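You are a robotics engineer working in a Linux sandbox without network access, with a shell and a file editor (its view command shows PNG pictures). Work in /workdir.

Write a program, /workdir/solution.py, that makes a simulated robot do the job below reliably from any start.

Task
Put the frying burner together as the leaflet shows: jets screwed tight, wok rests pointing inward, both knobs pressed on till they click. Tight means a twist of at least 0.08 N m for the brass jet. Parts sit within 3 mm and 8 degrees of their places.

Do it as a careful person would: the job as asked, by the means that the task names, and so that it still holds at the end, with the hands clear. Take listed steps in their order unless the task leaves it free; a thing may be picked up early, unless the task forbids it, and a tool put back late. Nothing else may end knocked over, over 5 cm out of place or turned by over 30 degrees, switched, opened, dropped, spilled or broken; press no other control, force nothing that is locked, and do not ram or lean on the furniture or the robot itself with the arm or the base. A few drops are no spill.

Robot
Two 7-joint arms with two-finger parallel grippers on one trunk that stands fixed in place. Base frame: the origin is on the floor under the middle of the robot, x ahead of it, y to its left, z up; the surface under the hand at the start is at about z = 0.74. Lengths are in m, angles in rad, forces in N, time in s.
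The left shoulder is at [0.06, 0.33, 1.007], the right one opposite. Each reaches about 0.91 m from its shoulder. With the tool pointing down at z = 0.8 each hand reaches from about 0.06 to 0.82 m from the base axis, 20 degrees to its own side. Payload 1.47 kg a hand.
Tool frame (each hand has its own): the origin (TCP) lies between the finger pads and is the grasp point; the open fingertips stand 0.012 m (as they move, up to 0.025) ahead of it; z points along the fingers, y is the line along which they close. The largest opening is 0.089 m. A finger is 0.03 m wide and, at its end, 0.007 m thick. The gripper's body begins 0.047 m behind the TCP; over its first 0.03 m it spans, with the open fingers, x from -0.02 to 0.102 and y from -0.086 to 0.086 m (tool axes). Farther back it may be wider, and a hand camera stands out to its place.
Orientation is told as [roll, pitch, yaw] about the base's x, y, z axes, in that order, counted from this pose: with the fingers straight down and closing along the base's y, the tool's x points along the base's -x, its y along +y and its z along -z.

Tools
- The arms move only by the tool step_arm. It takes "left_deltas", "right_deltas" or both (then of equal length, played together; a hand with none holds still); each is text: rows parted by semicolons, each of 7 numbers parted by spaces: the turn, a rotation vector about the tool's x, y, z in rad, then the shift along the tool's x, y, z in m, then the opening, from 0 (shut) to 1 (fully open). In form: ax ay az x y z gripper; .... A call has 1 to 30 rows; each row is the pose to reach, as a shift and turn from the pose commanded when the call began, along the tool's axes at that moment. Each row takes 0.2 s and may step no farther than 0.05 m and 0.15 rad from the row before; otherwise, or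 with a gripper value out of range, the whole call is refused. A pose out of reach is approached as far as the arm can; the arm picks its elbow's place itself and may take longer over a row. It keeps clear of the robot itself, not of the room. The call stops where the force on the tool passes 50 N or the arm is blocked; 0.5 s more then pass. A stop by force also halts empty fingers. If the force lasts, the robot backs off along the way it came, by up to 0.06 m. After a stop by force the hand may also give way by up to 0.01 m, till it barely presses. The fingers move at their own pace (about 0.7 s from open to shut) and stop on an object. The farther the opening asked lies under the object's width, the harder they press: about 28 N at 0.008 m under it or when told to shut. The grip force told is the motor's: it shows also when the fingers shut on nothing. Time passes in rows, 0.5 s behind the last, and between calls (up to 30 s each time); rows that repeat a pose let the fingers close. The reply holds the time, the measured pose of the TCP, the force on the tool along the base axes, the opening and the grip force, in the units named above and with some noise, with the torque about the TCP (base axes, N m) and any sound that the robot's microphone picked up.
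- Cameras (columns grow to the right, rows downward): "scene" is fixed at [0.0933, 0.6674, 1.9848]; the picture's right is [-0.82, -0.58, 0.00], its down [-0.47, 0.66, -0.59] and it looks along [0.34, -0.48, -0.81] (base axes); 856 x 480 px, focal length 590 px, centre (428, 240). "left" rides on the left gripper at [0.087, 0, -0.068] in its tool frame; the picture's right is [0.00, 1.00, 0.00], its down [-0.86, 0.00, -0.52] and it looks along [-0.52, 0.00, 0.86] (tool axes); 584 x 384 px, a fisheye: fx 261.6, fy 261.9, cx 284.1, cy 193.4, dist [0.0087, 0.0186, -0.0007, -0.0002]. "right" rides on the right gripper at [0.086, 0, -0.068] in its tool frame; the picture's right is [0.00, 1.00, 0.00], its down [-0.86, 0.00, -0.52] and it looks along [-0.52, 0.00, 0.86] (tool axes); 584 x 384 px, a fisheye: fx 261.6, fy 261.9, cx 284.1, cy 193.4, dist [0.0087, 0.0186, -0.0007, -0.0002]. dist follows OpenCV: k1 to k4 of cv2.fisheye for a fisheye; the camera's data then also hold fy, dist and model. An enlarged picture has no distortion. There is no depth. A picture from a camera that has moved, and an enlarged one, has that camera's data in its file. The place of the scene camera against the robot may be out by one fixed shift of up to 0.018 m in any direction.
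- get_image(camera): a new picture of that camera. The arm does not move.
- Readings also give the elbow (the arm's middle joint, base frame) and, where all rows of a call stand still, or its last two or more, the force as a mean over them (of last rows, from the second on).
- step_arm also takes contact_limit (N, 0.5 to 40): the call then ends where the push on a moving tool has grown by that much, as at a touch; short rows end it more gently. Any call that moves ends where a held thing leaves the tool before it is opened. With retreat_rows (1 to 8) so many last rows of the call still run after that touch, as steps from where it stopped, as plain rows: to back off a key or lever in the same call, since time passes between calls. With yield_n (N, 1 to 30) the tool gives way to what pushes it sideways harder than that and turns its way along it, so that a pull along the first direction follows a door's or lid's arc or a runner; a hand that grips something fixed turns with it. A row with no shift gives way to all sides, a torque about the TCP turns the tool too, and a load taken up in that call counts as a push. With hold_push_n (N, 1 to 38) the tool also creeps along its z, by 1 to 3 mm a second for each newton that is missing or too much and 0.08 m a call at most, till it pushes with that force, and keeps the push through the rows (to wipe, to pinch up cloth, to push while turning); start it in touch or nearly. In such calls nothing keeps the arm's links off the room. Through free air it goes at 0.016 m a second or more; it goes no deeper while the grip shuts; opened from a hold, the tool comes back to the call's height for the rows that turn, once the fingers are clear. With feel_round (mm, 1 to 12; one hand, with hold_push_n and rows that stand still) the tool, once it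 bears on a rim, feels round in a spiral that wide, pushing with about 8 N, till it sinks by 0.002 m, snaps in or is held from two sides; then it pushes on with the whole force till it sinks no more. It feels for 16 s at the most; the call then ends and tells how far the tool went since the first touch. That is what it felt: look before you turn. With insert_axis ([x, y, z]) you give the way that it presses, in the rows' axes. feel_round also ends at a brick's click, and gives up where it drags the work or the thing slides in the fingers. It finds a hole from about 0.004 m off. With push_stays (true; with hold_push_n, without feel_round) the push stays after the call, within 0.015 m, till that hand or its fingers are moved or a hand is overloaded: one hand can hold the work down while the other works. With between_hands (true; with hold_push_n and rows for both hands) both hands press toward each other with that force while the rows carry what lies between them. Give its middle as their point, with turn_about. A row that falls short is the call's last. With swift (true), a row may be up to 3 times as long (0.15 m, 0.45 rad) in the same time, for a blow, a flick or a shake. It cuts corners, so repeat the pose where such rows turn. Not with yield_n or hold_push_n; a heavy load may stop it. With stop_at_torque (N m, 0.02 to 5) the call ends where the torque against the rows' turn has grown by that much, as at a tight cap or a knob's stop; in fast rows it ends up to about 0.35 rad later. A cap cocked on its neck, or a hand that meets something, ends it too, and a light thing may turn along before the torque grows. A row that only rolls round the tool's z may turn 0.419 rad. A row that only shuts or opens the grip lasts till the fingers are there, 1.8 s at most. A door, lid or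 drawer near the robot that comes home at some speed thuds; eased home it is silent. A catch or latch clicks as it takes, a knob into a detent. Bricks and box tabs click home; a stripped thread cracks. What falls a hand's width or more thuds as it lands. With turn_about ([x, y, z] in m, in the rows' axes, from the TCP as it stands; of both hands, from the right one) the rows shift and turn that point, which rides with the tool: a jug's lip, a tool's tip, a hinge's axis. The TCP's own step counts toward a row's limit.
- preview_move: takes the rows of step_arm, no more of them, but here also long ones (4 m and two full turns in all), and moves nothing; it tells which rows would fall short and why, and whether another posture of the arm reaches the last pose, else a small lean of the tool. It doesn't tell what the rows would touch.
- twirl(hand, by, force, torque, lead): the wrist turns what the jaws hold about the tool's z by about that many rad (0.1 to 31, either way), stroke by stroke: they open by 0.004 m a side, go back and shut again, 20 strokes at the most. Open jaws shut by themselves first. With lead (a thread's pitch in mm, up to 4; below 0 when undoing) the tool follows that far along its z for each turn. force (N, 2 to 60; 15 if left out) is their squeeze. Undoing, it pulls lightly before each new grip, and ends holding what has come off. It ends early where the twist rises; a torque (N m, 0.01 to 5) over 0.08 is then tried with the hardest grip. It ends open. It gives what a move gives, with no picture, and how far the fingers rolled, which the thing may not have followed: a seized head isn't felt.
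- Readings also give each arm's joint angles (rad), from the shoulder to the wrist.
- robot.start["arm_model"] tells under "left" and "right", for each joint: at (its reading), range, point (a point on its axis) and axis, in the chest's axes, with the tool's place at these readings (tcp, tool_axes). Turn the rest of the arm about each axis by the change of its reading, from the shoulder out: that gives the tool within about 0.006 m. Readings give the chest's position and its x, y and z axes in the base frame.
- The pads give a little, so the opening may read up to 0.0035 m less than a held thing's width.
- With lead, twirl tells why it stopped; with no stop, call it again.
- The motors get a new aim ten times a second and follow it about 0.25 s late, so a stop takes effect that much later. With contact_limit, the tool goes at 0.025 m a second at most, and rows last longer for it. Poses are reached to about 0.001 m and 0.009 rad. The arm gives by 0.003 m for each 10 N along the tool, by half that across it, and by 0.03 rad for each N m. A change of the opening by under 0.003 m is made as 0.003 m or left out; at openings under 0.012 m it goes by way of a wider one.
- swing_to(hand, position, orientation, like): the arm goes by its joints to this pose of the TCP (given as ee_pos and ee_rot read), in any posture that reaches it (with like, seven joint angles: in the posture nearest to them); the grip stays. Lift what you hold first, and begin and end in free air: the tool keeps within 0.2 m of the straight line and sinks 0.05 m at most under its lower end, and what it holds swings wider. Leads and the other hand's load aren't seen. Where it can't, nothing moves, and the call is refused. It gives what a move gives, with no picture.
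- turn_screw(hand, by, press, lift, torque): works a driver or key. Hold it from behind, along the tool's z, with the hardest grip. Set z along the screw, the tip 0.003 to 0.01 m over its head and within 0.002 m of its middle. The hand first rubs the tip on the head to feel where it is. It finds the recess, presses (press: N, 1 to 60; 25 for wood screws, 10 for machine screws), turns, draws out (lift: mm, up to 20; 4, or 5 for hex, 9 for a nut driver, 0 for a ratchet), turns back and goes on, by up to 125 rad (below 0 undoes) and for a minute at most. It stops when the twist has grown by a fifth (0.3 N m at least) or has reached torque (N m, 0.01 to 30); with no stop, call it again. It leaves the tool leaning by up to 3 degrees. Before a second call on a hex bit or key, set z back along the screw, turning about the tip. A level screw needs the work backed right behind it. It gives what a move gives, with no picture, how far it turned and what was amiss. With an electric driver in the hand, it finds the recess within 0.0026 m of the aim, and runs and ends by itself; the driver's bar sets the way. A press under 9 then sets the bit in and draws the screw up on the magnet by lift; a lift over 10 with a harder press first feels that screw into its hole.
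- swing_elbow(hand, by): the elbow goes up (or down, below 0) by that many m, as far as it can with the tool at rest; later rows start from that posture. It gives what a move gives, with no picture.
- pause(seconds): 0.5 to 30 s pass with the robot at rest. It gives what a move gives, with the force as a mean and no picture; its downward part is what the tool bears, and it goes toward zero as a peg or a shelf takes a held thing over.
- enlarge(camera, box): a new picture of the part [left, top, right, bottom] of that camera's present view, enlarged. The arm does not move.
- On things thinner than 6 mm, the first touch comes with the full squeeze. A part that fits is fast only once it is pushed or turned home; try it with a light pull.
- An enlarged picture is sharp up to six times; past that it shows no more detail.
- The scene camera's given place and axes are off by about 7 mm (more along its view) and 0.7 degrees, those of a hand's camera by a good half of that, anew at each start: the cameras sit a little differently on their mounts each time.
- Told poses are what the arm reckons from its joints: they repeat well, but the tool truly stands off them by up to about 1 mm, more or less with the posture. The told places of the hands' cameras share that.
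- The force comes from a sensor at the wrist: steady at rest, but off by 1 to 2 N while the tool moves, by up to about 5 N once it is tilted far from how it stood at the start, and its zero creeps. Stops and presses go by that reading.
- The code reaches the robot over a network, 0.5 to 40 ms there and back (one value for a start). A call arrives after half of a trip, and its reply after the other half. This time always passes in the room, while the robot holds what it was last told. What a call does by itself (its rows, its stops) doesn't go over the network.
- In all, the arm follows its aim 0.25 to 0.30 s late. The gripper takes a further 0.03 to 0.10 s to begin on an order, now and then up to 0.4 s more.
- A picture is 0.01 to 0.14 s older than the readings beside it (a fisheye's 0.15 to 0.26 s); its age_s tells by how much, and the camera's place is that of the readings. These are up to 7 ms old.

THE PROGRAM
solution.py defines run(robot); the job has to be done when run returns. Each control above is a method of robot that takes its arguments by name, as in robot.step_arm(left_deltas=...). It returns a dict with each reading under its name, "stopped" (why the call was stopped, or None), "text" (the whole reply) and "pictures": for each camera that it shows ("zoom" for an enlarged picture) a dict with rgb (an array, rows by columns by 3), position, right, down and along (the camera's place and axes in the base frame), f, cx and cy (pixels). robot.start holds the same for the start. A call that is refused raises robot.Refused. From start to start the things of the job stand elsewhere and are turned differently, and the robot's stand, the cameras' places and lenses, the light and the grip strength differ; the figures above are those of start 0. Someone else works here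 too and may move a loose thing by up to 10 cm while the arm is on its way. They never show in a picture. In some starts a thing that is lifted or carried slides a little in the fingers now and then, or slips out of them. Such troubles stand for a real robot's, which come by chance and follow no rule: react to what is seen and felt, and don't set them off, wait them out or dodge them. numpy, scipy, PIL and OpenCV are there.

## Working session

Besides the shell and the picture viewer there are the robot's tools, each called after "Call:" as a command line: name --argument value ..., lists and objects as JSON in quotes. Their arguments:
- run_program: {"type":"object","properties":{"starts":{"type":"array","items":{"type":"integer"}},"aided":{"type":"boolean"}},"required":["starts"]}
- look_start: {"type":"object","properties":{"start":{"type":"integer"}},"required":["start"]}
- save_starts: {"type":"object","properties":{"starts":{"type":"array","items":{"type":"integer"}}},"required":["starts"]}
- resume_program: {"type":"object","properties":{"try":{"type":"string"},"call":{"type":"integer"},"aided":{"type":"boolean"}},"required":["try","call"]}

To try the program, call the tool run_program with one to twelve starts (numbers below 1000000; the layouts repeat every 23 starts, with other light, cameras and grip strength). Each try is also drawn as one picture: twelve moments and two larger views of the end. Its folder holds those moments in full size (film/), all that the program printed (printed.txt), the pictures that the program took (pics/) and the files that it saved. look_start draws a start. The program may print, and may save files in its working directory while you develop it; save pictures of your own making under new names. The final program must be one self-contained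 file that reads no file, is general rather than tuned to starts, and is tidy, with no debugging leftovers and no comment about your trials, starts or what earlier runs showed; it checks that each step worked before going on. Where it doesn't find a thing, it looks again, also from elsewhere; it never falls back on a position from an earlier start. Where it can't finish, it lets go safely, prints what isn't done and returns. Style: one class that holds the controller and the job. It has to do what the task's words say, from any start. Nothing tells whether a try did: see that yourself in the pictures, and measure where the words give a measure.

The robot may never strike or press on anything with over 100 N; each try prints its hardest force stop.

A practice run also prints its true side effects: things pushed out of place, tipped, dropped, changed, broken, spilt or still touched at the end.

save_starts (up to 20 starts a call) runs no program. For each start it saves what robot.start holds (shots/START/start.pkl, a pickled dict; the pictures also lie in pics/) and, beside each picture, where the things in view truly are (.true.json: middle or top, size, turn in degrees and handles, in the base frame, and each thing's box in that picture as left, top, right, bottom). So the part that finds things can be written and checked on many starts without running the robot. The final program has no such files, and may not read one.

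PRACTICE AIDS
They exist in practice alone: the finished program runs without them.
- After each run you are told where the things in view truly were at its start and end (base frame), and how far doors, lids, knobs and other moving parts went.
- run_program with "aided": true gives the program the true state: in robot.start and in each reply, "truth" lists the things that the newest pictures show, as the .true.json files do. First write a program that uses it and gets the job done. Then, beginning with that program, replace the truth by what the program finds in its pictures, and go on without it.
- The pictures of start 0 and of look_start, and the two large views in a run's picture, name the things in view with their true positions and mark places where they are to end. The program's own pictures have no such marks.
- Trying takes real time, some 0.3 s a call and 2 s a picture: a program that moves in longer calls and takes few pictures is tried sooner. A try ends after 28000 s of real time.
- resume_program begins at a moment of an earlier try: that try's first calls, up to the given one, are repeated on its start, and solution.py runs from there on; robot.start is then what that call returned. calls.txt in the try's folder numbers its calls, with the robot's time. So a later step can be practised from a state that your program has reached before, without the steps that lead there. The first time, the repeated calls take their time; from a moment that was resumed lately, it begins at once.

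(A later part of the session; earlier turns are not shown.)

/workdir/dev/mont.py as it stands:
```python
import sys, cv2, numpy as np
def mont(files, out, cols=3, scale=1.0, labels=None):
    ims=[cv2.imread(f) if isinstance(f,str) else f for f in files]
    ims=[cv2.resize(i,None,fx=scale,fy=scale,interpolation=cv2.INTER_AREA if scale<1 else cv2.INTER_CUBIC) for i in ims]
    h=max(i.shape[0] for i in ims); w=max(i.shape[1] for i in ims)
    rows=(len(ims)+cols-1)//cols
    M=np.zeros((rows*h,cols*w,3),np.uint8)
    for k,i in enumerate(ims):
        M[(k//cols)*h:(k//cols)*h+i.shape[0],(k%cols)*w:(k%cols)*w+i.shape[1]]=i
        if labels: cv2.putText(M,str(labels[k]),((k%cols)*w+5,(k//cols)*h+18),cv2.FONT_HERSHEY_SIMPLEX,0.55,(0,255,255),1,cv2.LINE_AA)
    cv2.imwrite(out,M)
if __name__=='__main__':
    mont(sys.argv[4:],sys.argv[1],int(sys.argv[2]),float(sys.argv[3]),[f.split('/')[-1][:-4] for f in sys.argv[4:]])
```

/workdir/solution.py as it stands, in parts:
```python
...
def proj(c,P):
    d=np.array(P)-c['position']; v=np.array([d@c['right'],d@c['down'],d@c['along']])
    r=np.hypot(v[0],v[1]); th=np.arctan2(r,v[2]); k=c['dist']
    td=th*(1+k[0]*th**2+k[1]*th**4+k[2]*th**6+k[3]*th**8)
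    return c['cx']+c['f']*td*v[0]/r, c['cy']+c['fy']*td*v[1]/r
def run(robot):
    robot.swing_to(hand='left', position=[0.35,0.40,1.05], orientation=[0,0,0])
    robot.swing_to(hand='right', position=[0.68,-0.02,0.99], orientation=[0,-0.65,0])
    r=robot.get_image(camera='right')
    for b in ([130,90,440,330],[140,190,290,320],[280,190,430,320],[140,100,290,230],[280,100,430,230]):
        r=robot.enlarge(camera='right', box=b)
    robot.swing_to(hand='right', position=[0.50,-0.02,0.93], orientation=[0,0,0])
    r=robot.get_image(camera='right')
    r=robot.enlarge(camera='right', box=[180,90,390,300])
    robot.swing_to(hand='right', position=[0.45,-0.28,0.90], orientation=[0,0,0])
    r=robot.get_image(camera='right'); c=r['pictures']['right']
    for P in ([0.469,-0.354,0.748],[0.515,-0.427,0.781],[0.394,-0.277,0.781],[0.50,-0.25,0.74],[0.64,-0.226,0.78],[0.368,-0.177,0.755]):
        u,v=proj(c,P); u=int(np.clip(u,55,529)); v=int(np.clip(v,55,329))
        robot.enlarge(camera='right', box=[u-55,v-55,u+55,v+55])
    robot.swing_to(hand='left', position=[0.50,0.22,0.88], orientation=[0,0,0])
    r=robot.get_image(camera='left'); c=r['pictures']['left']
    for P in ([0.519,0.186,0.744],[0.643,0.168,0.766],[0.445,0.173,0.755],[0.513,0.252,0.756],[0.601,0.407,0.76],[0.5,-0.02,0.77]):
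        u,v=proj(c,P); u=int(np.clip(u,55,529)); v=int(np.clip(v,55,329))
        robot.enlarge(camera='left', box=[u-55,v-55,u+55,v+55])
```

```bash
cd /workdir; ls runs/003_start0/pics/*.png | tr '\n' ' '; python3 - <<'E'
import sys; sys.path.insert(0,'dev')
from mont import mont
import cv2
p='runs/003_start0/pics/'
mont([cv2.rotate(cv2.imread(p+f'{i:03d}_zoom.png'),cv2.ROTATE_180) for i in (6,5,8,7)],'pics/m.png',2,1.4)
mont([p+f'{i:03d}_zoom.png' for i in range(14,20)],'pics/m2.png',3,0.9)
mont([p+f'{i:03d}_zoom.png' for i in (22,23,24,25,26,11)],'pics/m3.png',3,0.9)
E
```

```text
runs/003_start0/pics/000_left.png runs/003_start0/pics/000_right.png runs/003_start0/pics/000_scene.png runs/003_start0/pics/003_right.png runs/003_start0/pics/004_zoom.png runs/003_start0/pics/005_zoom.png runs/003_start0/pics/006_zoom.png runs/003_start0/pics/007_zoom.png runs/003_start0/pics/008_zoom.png runs/003_start0/pics/011_right.png runs/003_start0/pics/012_zoom.png runs/003_start0/pics/014_right.png runs/003_start0/pics/015_zoom.png runs/003_start0/pics/016_zoom.png runs/003_start0/pics/017_zoom.png runs/003_start0/pics/018_zoom.png runs/003_start0/pics/019_zoom.png runs/003_start0/pics/020_zoom.png runs/003_start0/pics/023_left.png runs/003_start0/pics/024_zoom.png runs/003_start0/pics/025_zoom.png runs/003_start0/pics/026_zoom.png runs/003_start0/pics/027_zoom.png runs/003_start0/pics/028_zoom.png runs/003_start0/pics/029_zoom.png [ WARN:0@0.201] global loadsave.cpp:275 findDecoder imread_('runs/003_start0/pics/014_zoom.png'): can't open/read file: check file path/integrity
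Traceback (most recent call last):
  File "<stdin>", line 6, in <module>
  File "/workdir/dev/mont.py", line 4, in mont
    ims=[cv2.resize(i,None,fx=scale,fy=scale,interpolation=cv2.INTER_AREA if scale<1 else cv2.INTER_CUBIC) for i in ims]
         ~~~~~~~~~~^^^^^^^^^^^^^^^^^^^^^^^^^^^^^^^^^^^^^^^^^^^^^^^^^^^^^^^^^^^^^^^^^^^^^^^^^^^^^^^^^^^^^^^
cv2.error: OpenCV(4.12.0) /io/opencv/modules/imgproc/src/resize.cpp:4208: error: (-215:Assertion failed) !ssize.empty() in function 'resize'
```

View /workdir/pics/m.png

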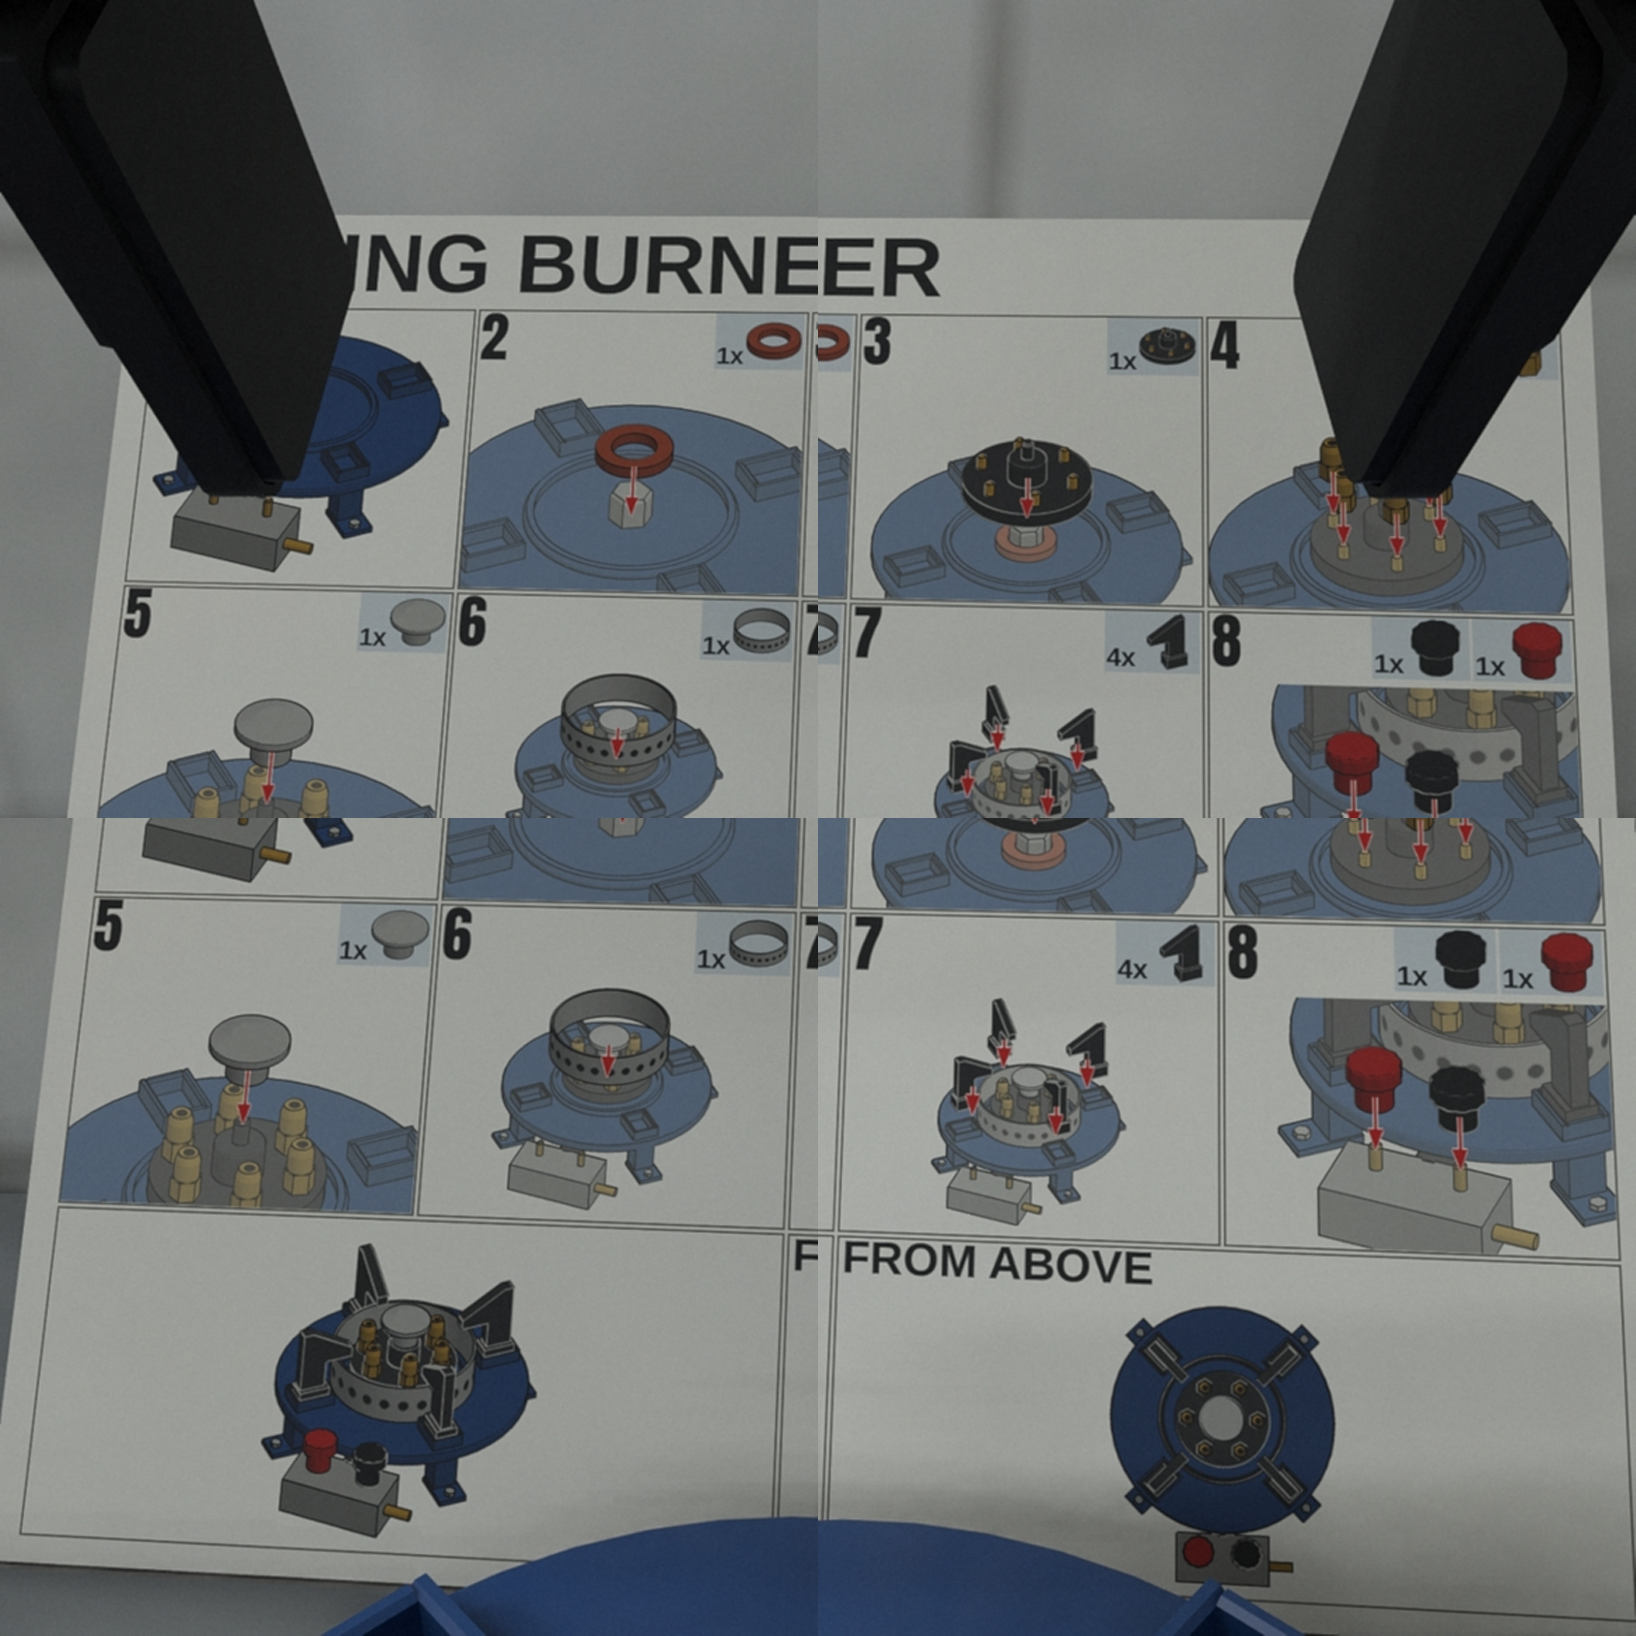

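View /workdir/pics/m2.png

```text
The path /workdir/pics/m2.png does not exist. Please provide a valid path.
```

View /workdir/pics/m3.png

```text
The path /workdir/pics/m3.png does not exist. Please provide a valid path.
```

```bash
cd /workdir; python3 - <<'E'
import sys; sys.path.insert(0,'dev')
from mont import mont
import cv2
p='runs/003_start0/pics/'
mont([p+f'{i:03d}_zoom.png' for i in range(15,21)],'pics/m2.png',3,0.8)
mont([p+f'{i:03d}_zoom.png' for i in (24,25,26,27,28,12)],'pics/m3.png',3,0.8)
E
```

```text
(no output)
```

View /workdir/pics/m2.png

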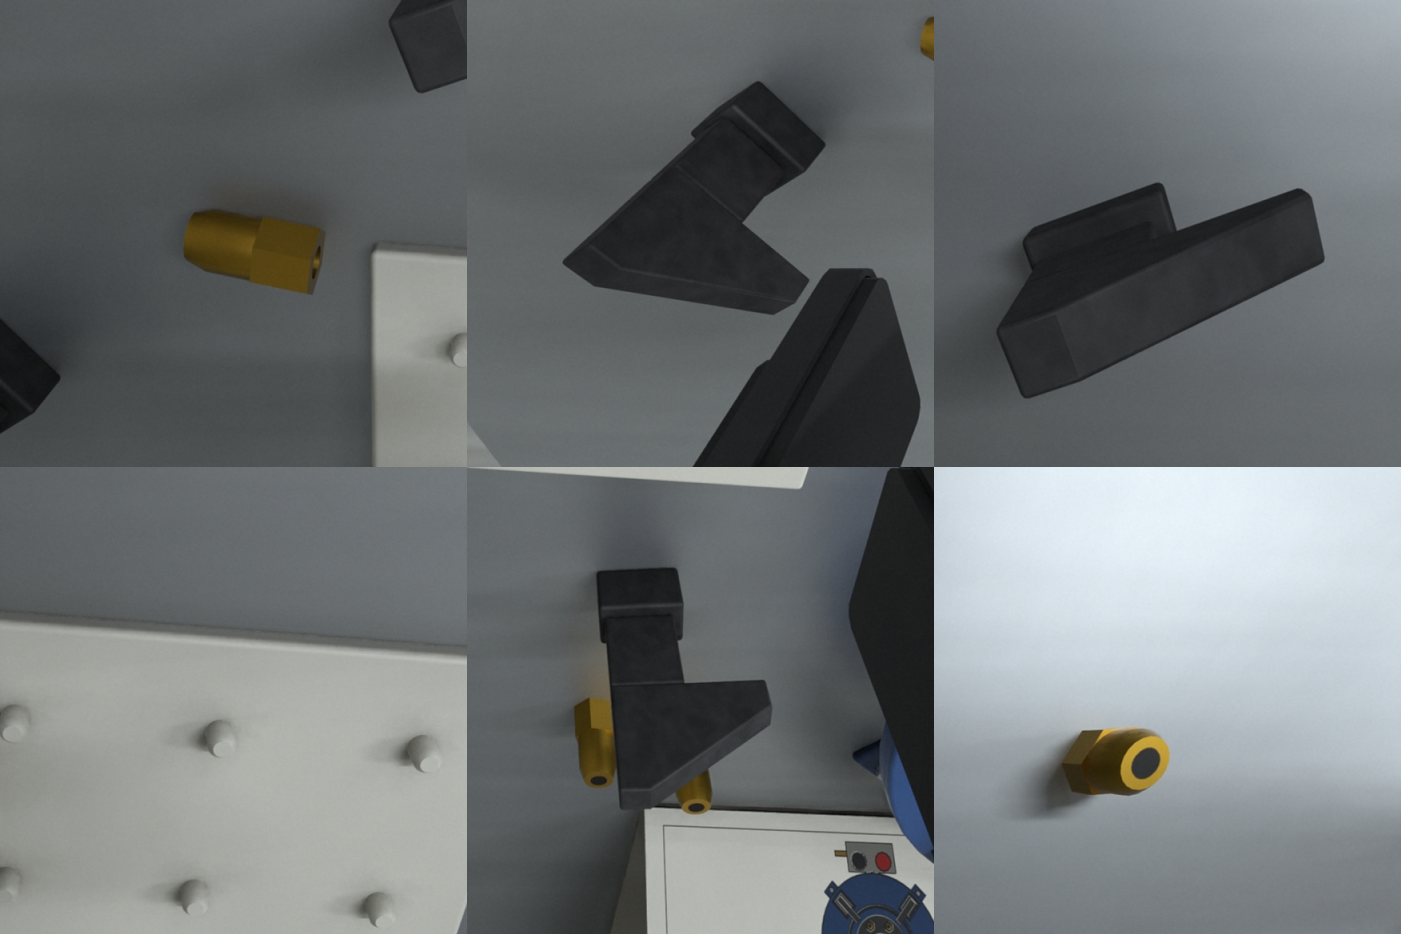

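View /workdir/pics/m3.png

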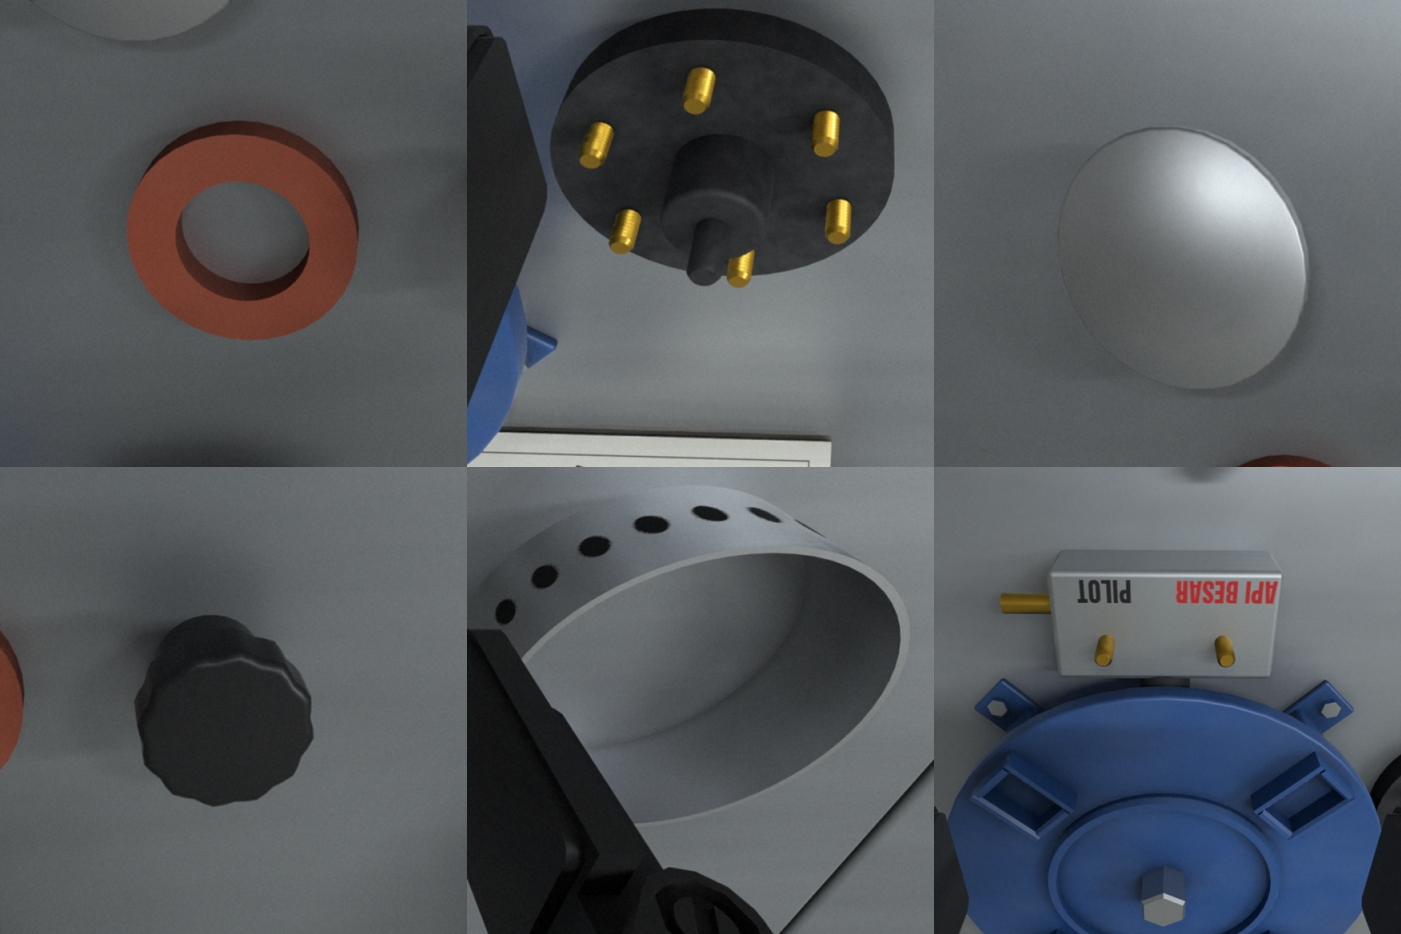

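```bash
cd /workdir; python3 - <<'E'
import json,pickle
for i in range(12):
    T={}
    for c in ('scene','left','right'):
        for t in json.load(open(f'shots/{i}/pics/000_{c}.true.json'))['things']:
            T[(t['name'],tuple(t['centre']))]=t
    d=pickle.load(open(f'shots/{i}/start.pkl','rb'))
    print('== ',i,d['left_ee_pos'],d['right_ee_pos'],d['left_ee_rot'],d['right_ee_rot'],d['chest position'],'scene',d['pictures']['scene']['position'],d['pictures']['scene']['f'], d['pictures']['left']['f'],d['pictures']['left']['rgb'].shape)
    s=''
    for k,t in sorted(T.items()):
        s+=f"{t['name'].split()[-1] if 'knob' not in t['name'] else t['name'][:3]}{t['centre']}{'T%d'%t['tilt'] if t['tilt'] else ''} ".replace(', ',',').replace('0.','.')
    print(s)
    print({t['name'].split()[-1]:t['size'] for t in T.values()})
E
```

```text
==  0 [0.4286, 0.1748, 1.0172] [0.3637, -0.1449, 1.1119] [0.0, 0.0, 0.0] [0.002, 0.0, 0.0] [-0.0001, -0.0, 1.0072] scene [0.0933 0.6674 1.9848] 590.2 261.6 (384, 584, 3)
bla[.513,.252,.756] jet[.365,-.385,.755] jet[.368,-.177,.755] jet[.469,-.354,.748]T91 jet[.722,-.481,.755] jet[.724,-.251,.755] jet[.744,-.209,.755] head[.643,.168,.766] seal[.519,.186,.744] spreader[.445,.173,.755] red[.425,.005,.756] shield[.601,.407,.76] rest[.394,-.277,.781] rest[.515,-.427,.781] rest[.64,-.226,.781] rest[.811,-.35,.781] 
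{'seal': [0.051, 0.051, 0.008], 'head': [0.108, 0.108, 0.052], 'spreader': [0.05, 0.05, 0.03], 'shield': [0.146, 0.146, 0.04], 'rest': [0.056, 0.022, 0.082], 'jet': [0.016, 0.019, 0.031], 'knob': [0.034, 0.034, 0.032]}
==  1 [0.3626, 0.147, 1.1143] [0.3659, -0.1391, 1.099] [0.0, 0.002, 0.0] [0.0, 0.0, 0.002] [0.0001, -0.0, 1.0071] scene [ 0.1067 -0.7777  1.9358] 659.4 261.6 (384, 584, 3)
bla[.529,.132,.756] jet[.411,-.162,.755] jet[.467,.022,.749]T97 jet[.489,-.251,.755] jet[.573,-.17,.763] jet[.615,-.274,.763] jet[.718,-.277,.755] head[.675,.193,.766] seal[.42,.004,.744] spreader[.375,.097,.755] red[.619,-.334,.756] shield[.733,.408,.76] rest[.379,-.212,.781] rest[.623,-.488,.781] rest[.711,-.405,.781] rest[.812,-.34,.781] 
{'seal': [0.051, 0.051, 0.008], 'head': [0.108, 0.108, 0.052], 'spreader': [0.05, 0.05, 0.03], 'shield': [0.146, 0.146, 0.04], 'rest': [0.056, 0.022, 0.082], 'jet': [0.016, 0.019, 0.031], 'knob': [0.034, 0.034, 0.032]}
==  2 [0.4114, 0.2127, 1.0663] [0.4281, -0.1765, 1.0333] [0.0, -0.002, 0.002] [0.0, -0.002, 0.0] [0.0, 0.0002, 1.007] scene [0.3801 0.7766 1.5259] 494.2 261.6 (384, 584, 3)
bla[.444,.212,.756] jet[.487,-.279,.755] jet[.499,-.07,.755] jet[.523,-.152,.755] jet[.581,-.26,.763] jet[.584,-.097,.755] jet[.631,-.107,.748]T91 head[.723,.218,.766] seal[.456,.086,.744] spreader[.513,.251,.755] red[.389,-.036,.756] shield[.627,.438,.76] rest[.586,-.381,.781] rest[.725,-.258,.781] rest[.779,-.166,.781] rest[.807,-.334,.781] 
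{'seal': [0.051, 0.051, 0.008], 'head': [0.108, 0.108, 0.052], 'spreader': [0.05, 0.05, 0.03], 'shield': [0.146, 0.146, 0.04], 'rest': [0.056, 0.022, 0.082], 'jet': [0.016, 0.019, 0.031], 'knob': [0.034, 0.034, 0.032]}
==  3 [0.4243, 0.1854, 1.0666] [0.4283, -0.1742, 1.0726] [0.0, 0.0, 0.0] [0.0, 0.0, 0.0] [-0.0001, -0.0003, 1.007] scene [ 0.3649 -0.7251  1.4156] 481.1 261.6 (384, 584, 3)
bla[.433,-.038,.756] jet[.354,-.073,.755] jet[.609,-.184,.755] jet[.634,-.386,.755] jet[.655,-.268,.755] jet[.695,-.295,.755] jet[.699,-.248,.755] head[.694,.154,.766] seal[.477,.152,.744] spreader[.435,.039,.755] red[.526,-.126,.756] shield[.653,.334,.76] rest[.399,-.205,.781] rest[.411,-.403,.781] rest[.512,-.398,.781] rest[.711,-.181,.781] 
{'seal': [0.051, 0.051, 0.008], 'head': [0.108, 0.108, 0.052], 'spreader': [0.05, 0.05, 0.03], 'shield': [0.146, 0.146, 0.04], 'rest': [0.056, 0.022, 0.082], 'jet': [0.016, 0.019, 0.031], 'knob': [0.034, 0.034, 0.032]}
==  4 [0.3889, 0.05, 1.0577] [0.4355, -0.2644, 1.1157] [0.0, -0.002, 0.002] [0.0, 0.0, 0.0] [-0.0, 0.0002, 1.0069] scene [ 0.3695 -0.8868  1.4517] 534.8 261.6 (384, 584, 3)
bla[.504,.155,.756] jet[.377,-.336,.755] jet[.51,.016,.755] jet[.643,-.245,.755] jet[.69,-.399,.755] jet[.702,-.256,.755] jet[.754,-.425,.755] head[.7,.11,.766] seal[.332,-.124,.744] spreader[.365,.003,.755] red[.635,-.399,.756] shield[.673,.309,.76] rest[.427,-.327,.781] rest[.555,-.474,.781] rest[.666,-.521,.781] rest[.679,-.306,.781] 
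{'seal': [0.051, 0.051, 0.008], 'head': [0.108, 0.108, 0.052], 'spreader': [0.05, 0.05, 0.03], 'shield': [0.146, 0.146, 0.04], 'rest': [0.056, 0.022, 0.082], 'jet': [0.016, 0.019, 0.031], 'knob': [0.034, 0.034, 0.032]}
==  5 [0.389, 0.0475, 1.0559] [0.4243, -0.2815, 1.0697] [-0.001, 0.0, 0.002] [0.0, 0.0, 0.002] [0.0001, -0.0001, 1.0069] scene [ 0.2849 -0.8574  1.4483] 518.7 261.6 (384, 584, 3)
bla[.338,-.223,.756] jet[.433,-.403,.755] jet[.515,-.428,.748]T91 jet[.599,-.524,.755] jet[.644,-.562,.755] jet[.699,-.51,.755] jet[.782,-.466,.755] head[.635,.064,.766] seal[.726,.189,.744] spreader[.352,.014,.755] red[.427,-.495,.756] shield[.493,.32,.76] rest[.311,-.287,.781] rest[.481,-.23,.781] rest[.655,-.276,.781] rest[.747,-.287,.781] 
{'seal': [0.051, 0.051, 0.008], 'head': [0.108, 0.108, 0.052], 'spreader': [0.05, 0.05, 0.03], 'shield': [0.146, 0.146, 0.04], 'rest': [0.056, 0.022, 0.082], 'jet': [0.016, 0.019, 0.031], 'knob': [0.034, 0.034, 0.032]}
==  6 [0.3947, 0.2416, 1.0437] [0.4298, -0.1721, 1.066] [0.0, 0.0, 0.0] [-0.002, 0.0, 0.002] [-0.0001, -0.0001, 1.0068] scene [0.1607 1.0901 1.5903] 659.4 261.6 (384, 584, 3)
bla[.594,.291,.756] jet[.35,-.003,.755] jet[.431,-.185,.755] jet[.452,-.115,.755] jet[.492,.065,.755] jet[.515,-.408,.755] jet[.554,-.286,.763] head[.637,.139,.766] seal[.489,.233,.744] spreader[.814,.355,.755] red[.437,.025,.756] shield[.569,.423,.76] rest[.601,-.48,.781] rest[.64,-.388,.781] rest[.685,-.154,.781] rest[.689,-.29,.781] 
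{'seal': [0.051, 0.051, 0.008], 'head': [0.108, 0.108, 0.052], 'spreader': [0.05, 0.05, 0.03], 'shield': [0.146, 0.146, 0.04], 'rest': [0.056, 0.022, 0.082], 'jet': [0.016, 0.019, 0.031], 'knob': [0.034, 0.034, 0.032]}
==  7 [0.3859, 0.2551, 1.0798] [0.4582, -0.064, 1.0198] [0.0, 0.0, 0.0] [0.0, 0.0, 0.002] [-0.0001, -0.0001, 1.0069] scene [0.1596 0.8199 1.3847] 555.1 261.6 (384, 584, 3)
bla[.605,.347,.756] jet[.392,-.277,.755] jet[.416,-.057,.755] jet[.451,-.014,.755] jet[.592,-.276,.755] jet[.621,-.365,.755] jet[.767,-.079,.755] head[.642,.216,.766] seal[.441,.417,.744] spreader[.494,.263,.755] red[.41,-.2,.756] shield[.613,.48,.76] rest[.539,-.363,.781] rest[.663,-.086,.781] rest[.699,-.164,.781] rest[.795,-.242,.781] 
{'seal': [0.051, 0.051, 0.008], 'head': [0.108, 0.108, 0.052], 'spreader': [0.05, 0.05, 0.03], 'shield': [0.146, 0.146, 0.04], 'rest': [0.056, 0.022, 0.082], 'jet': [0.016, 0.019, 0.031], 'knob': [0.034, 0.034, 0.032]}
==  8 [0.4342, 0.1617, 1.0426] [0.4455, -0.1269, 1.0387] [0.0, 0.002, 0.004] [0.002, 0.0, -0.002] [0.0001, 0.0001, 1.0069] scene [ 0.042  -0.6369  1.9816] 659.4 261.6 (384, 584, 3)
bla[.381,.236,.756] jet[.386,-.153,.755] jet[.55,-.235,.763] jet[.564,-.411,.755] jet[.678,-.321,.755] jet[.748,-.486,.755] jet[.832,-.445,.755] head[.382,.068,.766] seal[.685,.234,.744] spreader[.516,.191,.755] red[.392,-.096,.756] shield[.709,.434,.76] rest[.467,-.397,.781] rest[.624,-.473,.781] rest[.674,-.162,.781] rest[.785,-.348,.781] 
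{'seal': [0.051, 0.051, 0.008], 'head': [0.108, 0.108, 0.052], 'spreader': [0.05, 0.05, 0.03], 'shield': [0.146, 0.146, 0.04], 'rest': [0.056, 0.022, 0.082], 'jet': [0.016, 0.019, 0.031], 'knob': [0.034, 0.034, 0.032]}
==  9 [0.4344, 0.1589, 1.0331] [0.3876, -0.2515, 1.0719] [-0.004, -0.002, 0.0] [0.0, 0.0, 0.002] [-0.0001, 0.0, 1.007] scene [ 0.062  -0.8215  1.9086] 659.4 261.6 (384, 584, 3)
bla[.434,-.124,.756] jet[.366,-.203,.755] jet[.451,-.265,.755] jet[.507,-.33,.755] jet[.592,-.232,.763] jet[.633,-.336,.755] jet[.646,-.385,.755] head[.661,.112,.766] seal[.399,.035,.744] spreader[.353,.251,.755] red[.399,-.05,.756] shield[.64,.32,.76] rest[.573,-.401,.781] rest[.678,-.212,.781] rest[.802,-.289,.781] rest[.845,-.389,.781] 
{'seal': [0.051, 0.051, 0.008], 'head': [0.108, 0.108, 0.052], 'spreader': [0.05, 0.05, 0.03], 'shield': [0.146, 0.146, 0.04], 'rest': [0.056, 0.022, 0.082], 'jet': [0.016, 0.019, 0.031], 'knob': [0.034, 0.034, 0.032]}
==  10 [0.4334, 0.1623, 1.0484] [0.4123, -0.2106, 1.0346] [0.0, 0.0, 0.002] [0.0, -0.002, 0.0] [0.0001, -0.0, 1.0071] scene [ 0.2541 -0.7005  1.4998] 589.3 261.6 (384, 584, 3)
bla[.417,.162,.756] jet[.39,-.283,.755] jet[.513,-.159,.755] jet[.618,-.266,.755] jet[.678,-.212,.755] jet[.683,-.408,.755] jet[.715,-.172,.755] head[.698,.161,.766] seal[.52,.255,.744] spreader[.365,.24,.755] red[.484,.049,.756] shield[.674,.409,.76] rest[.362,-.096,.781] rest[.578,-.439,.781] rest[.584,-.141,.781] rest[.872,-.303,.781] 
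{'seal': [0.051, 0.051, 0.008], 'head': [0.108, 0.108, 0.052], 'spreader': [0.05, 0.05, 0.03], 'shield': [0.146, 0.146, 0.04], 'rest': [0.056, 0.022, 0.082], 'jet': [0.016, 0.019, 0.031], 'knob': [0.034, 0.034, 0.032]}
==  11 [0.4273, 0.3201, 1.032] [0.378, -0.1013, 1.0968] [0.0, 0.0, 0.0] [0.0, 0.0, 0.002] [-0.0, 0.0001, 1.007] scene [ 0.3639 -0.6571  1.539 ] 483.0 261.6 (384, 584, 3)
bla[.567,.389,.756] jet[.394,-.005,.755] jet[.411,.076,.755] jet[.467,-.073,.755] jet[.589,-.4,.755] jet[.669,-.298,.755] jet[.764,-.171,.755] head[.715,.176,.766] seal[.441,.262,.744] spreader[.559,.248,.755] red[.44,-.221,.756] shield[.727,.373,.76] rest[.515,.156,.781] rest[.604,-.329,.781] rest[.686,-.198,.781] rest[.889,-.253,.781] 
{'seal': [0.051, 0.051, 0.008], 'head': [0.108, 0.108, 0.052], 'spreader': [0.05, 0.05, 0.03], 'shield': [0.146, 0.146, 0.04], 'rest': [0.056, 0.022, 0.082], 'jet': [0.016, 0.019, 0.031], 'knob': [0.034, 0.034, 0.032]}
```

```bash
cd /workdir; cat > dev/util.py <<'E'
import json, pickle, glob, sys, cv2, numpy as np
from scipy.spatial.transform import Rotation as Rot
from mont import mont
def load(path):
    path=path[:-4] if path.endswith('.png') else path
    c=json.load(open(path+'.json'))
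    for k in ('position','right','down','along','dist'):
        if k in c: c[k]=np.array(c[k],float)
    c['rgb']=cv2.imread(path+'.png')[:,:,::-1].copy()
    return c
def proj(c,P):
    d=np.asarray(P,float)-c['position']; x,y,z=d@c['right'],d@c['down'],d@c['along']
    if c.get('model')=='fisheye':
        r=np.hypot(x,y)+1e-12; th=np.arctan2(r,z); k=c['dist']
        td=th*(1+k[0]*th**2+k[1]*th**4+k[2]*th**6+k[3]*th**8)
        return np.stack([c['cx']+c['f']*td*x/r, c['cy']+c['fy']*td*y/r],-1)
    return np.stack([c['cx']+c['f']*x/z, c['cy']+c['f']*y/z],-1)
def ray(c,uv):
    uv=np.asarray(uv,float)
    x=(uv[...,0]-c['cx'])/c['f']; y=(uv[...,1]-c['cy'])/c.get('fy',c['f'])
    if c.get('model')=='fisheye':
        td=np.hypot(x,y)+1e-12; th=td.copy(); k=c['dist']
        for _ in range(10): th=td/(1+k[0]*th**2+k[1]*th**4+k[2]*th**6+k[3]*th**8)
        v=np.stack([np.sin(th)*x/td,np.sin(th)*y/td,np.cos(th)],-1)
    else:
        v=np.stack([x,y,np.ones_like(x)],-1); v/=np.linalg.norm(v,axis=-1,keepdims=True)
    return v@np.array([c['right'],c['down'],c['along']])
def hit(c,uv,z):
    d=ray(c,uv); return c['position']+d*((z-c['position'][2])/d[...,2])[...,None]
def ortho(c,z,x0,x1,y0,y1,res):
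    X,Y=np.meshgrid(np.arange(x1,x0,-res),np.arange(y1,y0,-res),indexing='ij')
    uv=proj(c,np.stack([X,Y,np.full_like(X,z)],-1)).astype(np.float32)
    return cv2.remap(c['rgb'],uv[...,0],uv[...,1],cv2.INTER_CUBIC)
def truth(i):
    T={}
    for c in ('scene','left','right'):
        for t in json.load(open(f'/workdir/shots/{i}/pics/000_{c}.true.json'))['things']:
            T[(t['name'],tuple(t['centre']))]=t
    return list(T.values())
E
python3 - <<'E'
import sys; sys.path.insert(0,'dev')
from util import *
ims=[]
for i in range(12):
    c=load(f'shots/{i}/pics/000_right')
    o=ortho(c,0.79,0.2,1.0,-0.6,0.55,0.0022)[:,:,::-1].copy()
    for s in (1,-1):
        cv2.circle(o,(int((0.55-s*0.33)/0.0022),int((1.0-0.06)/0.0022)),int(0.715/0.0022),(0,255,0),1)
    ims.append(o)
mont(ims,'pics/m.png',3,1.0,list(range(12)))
E
```

```text
(no output)
```

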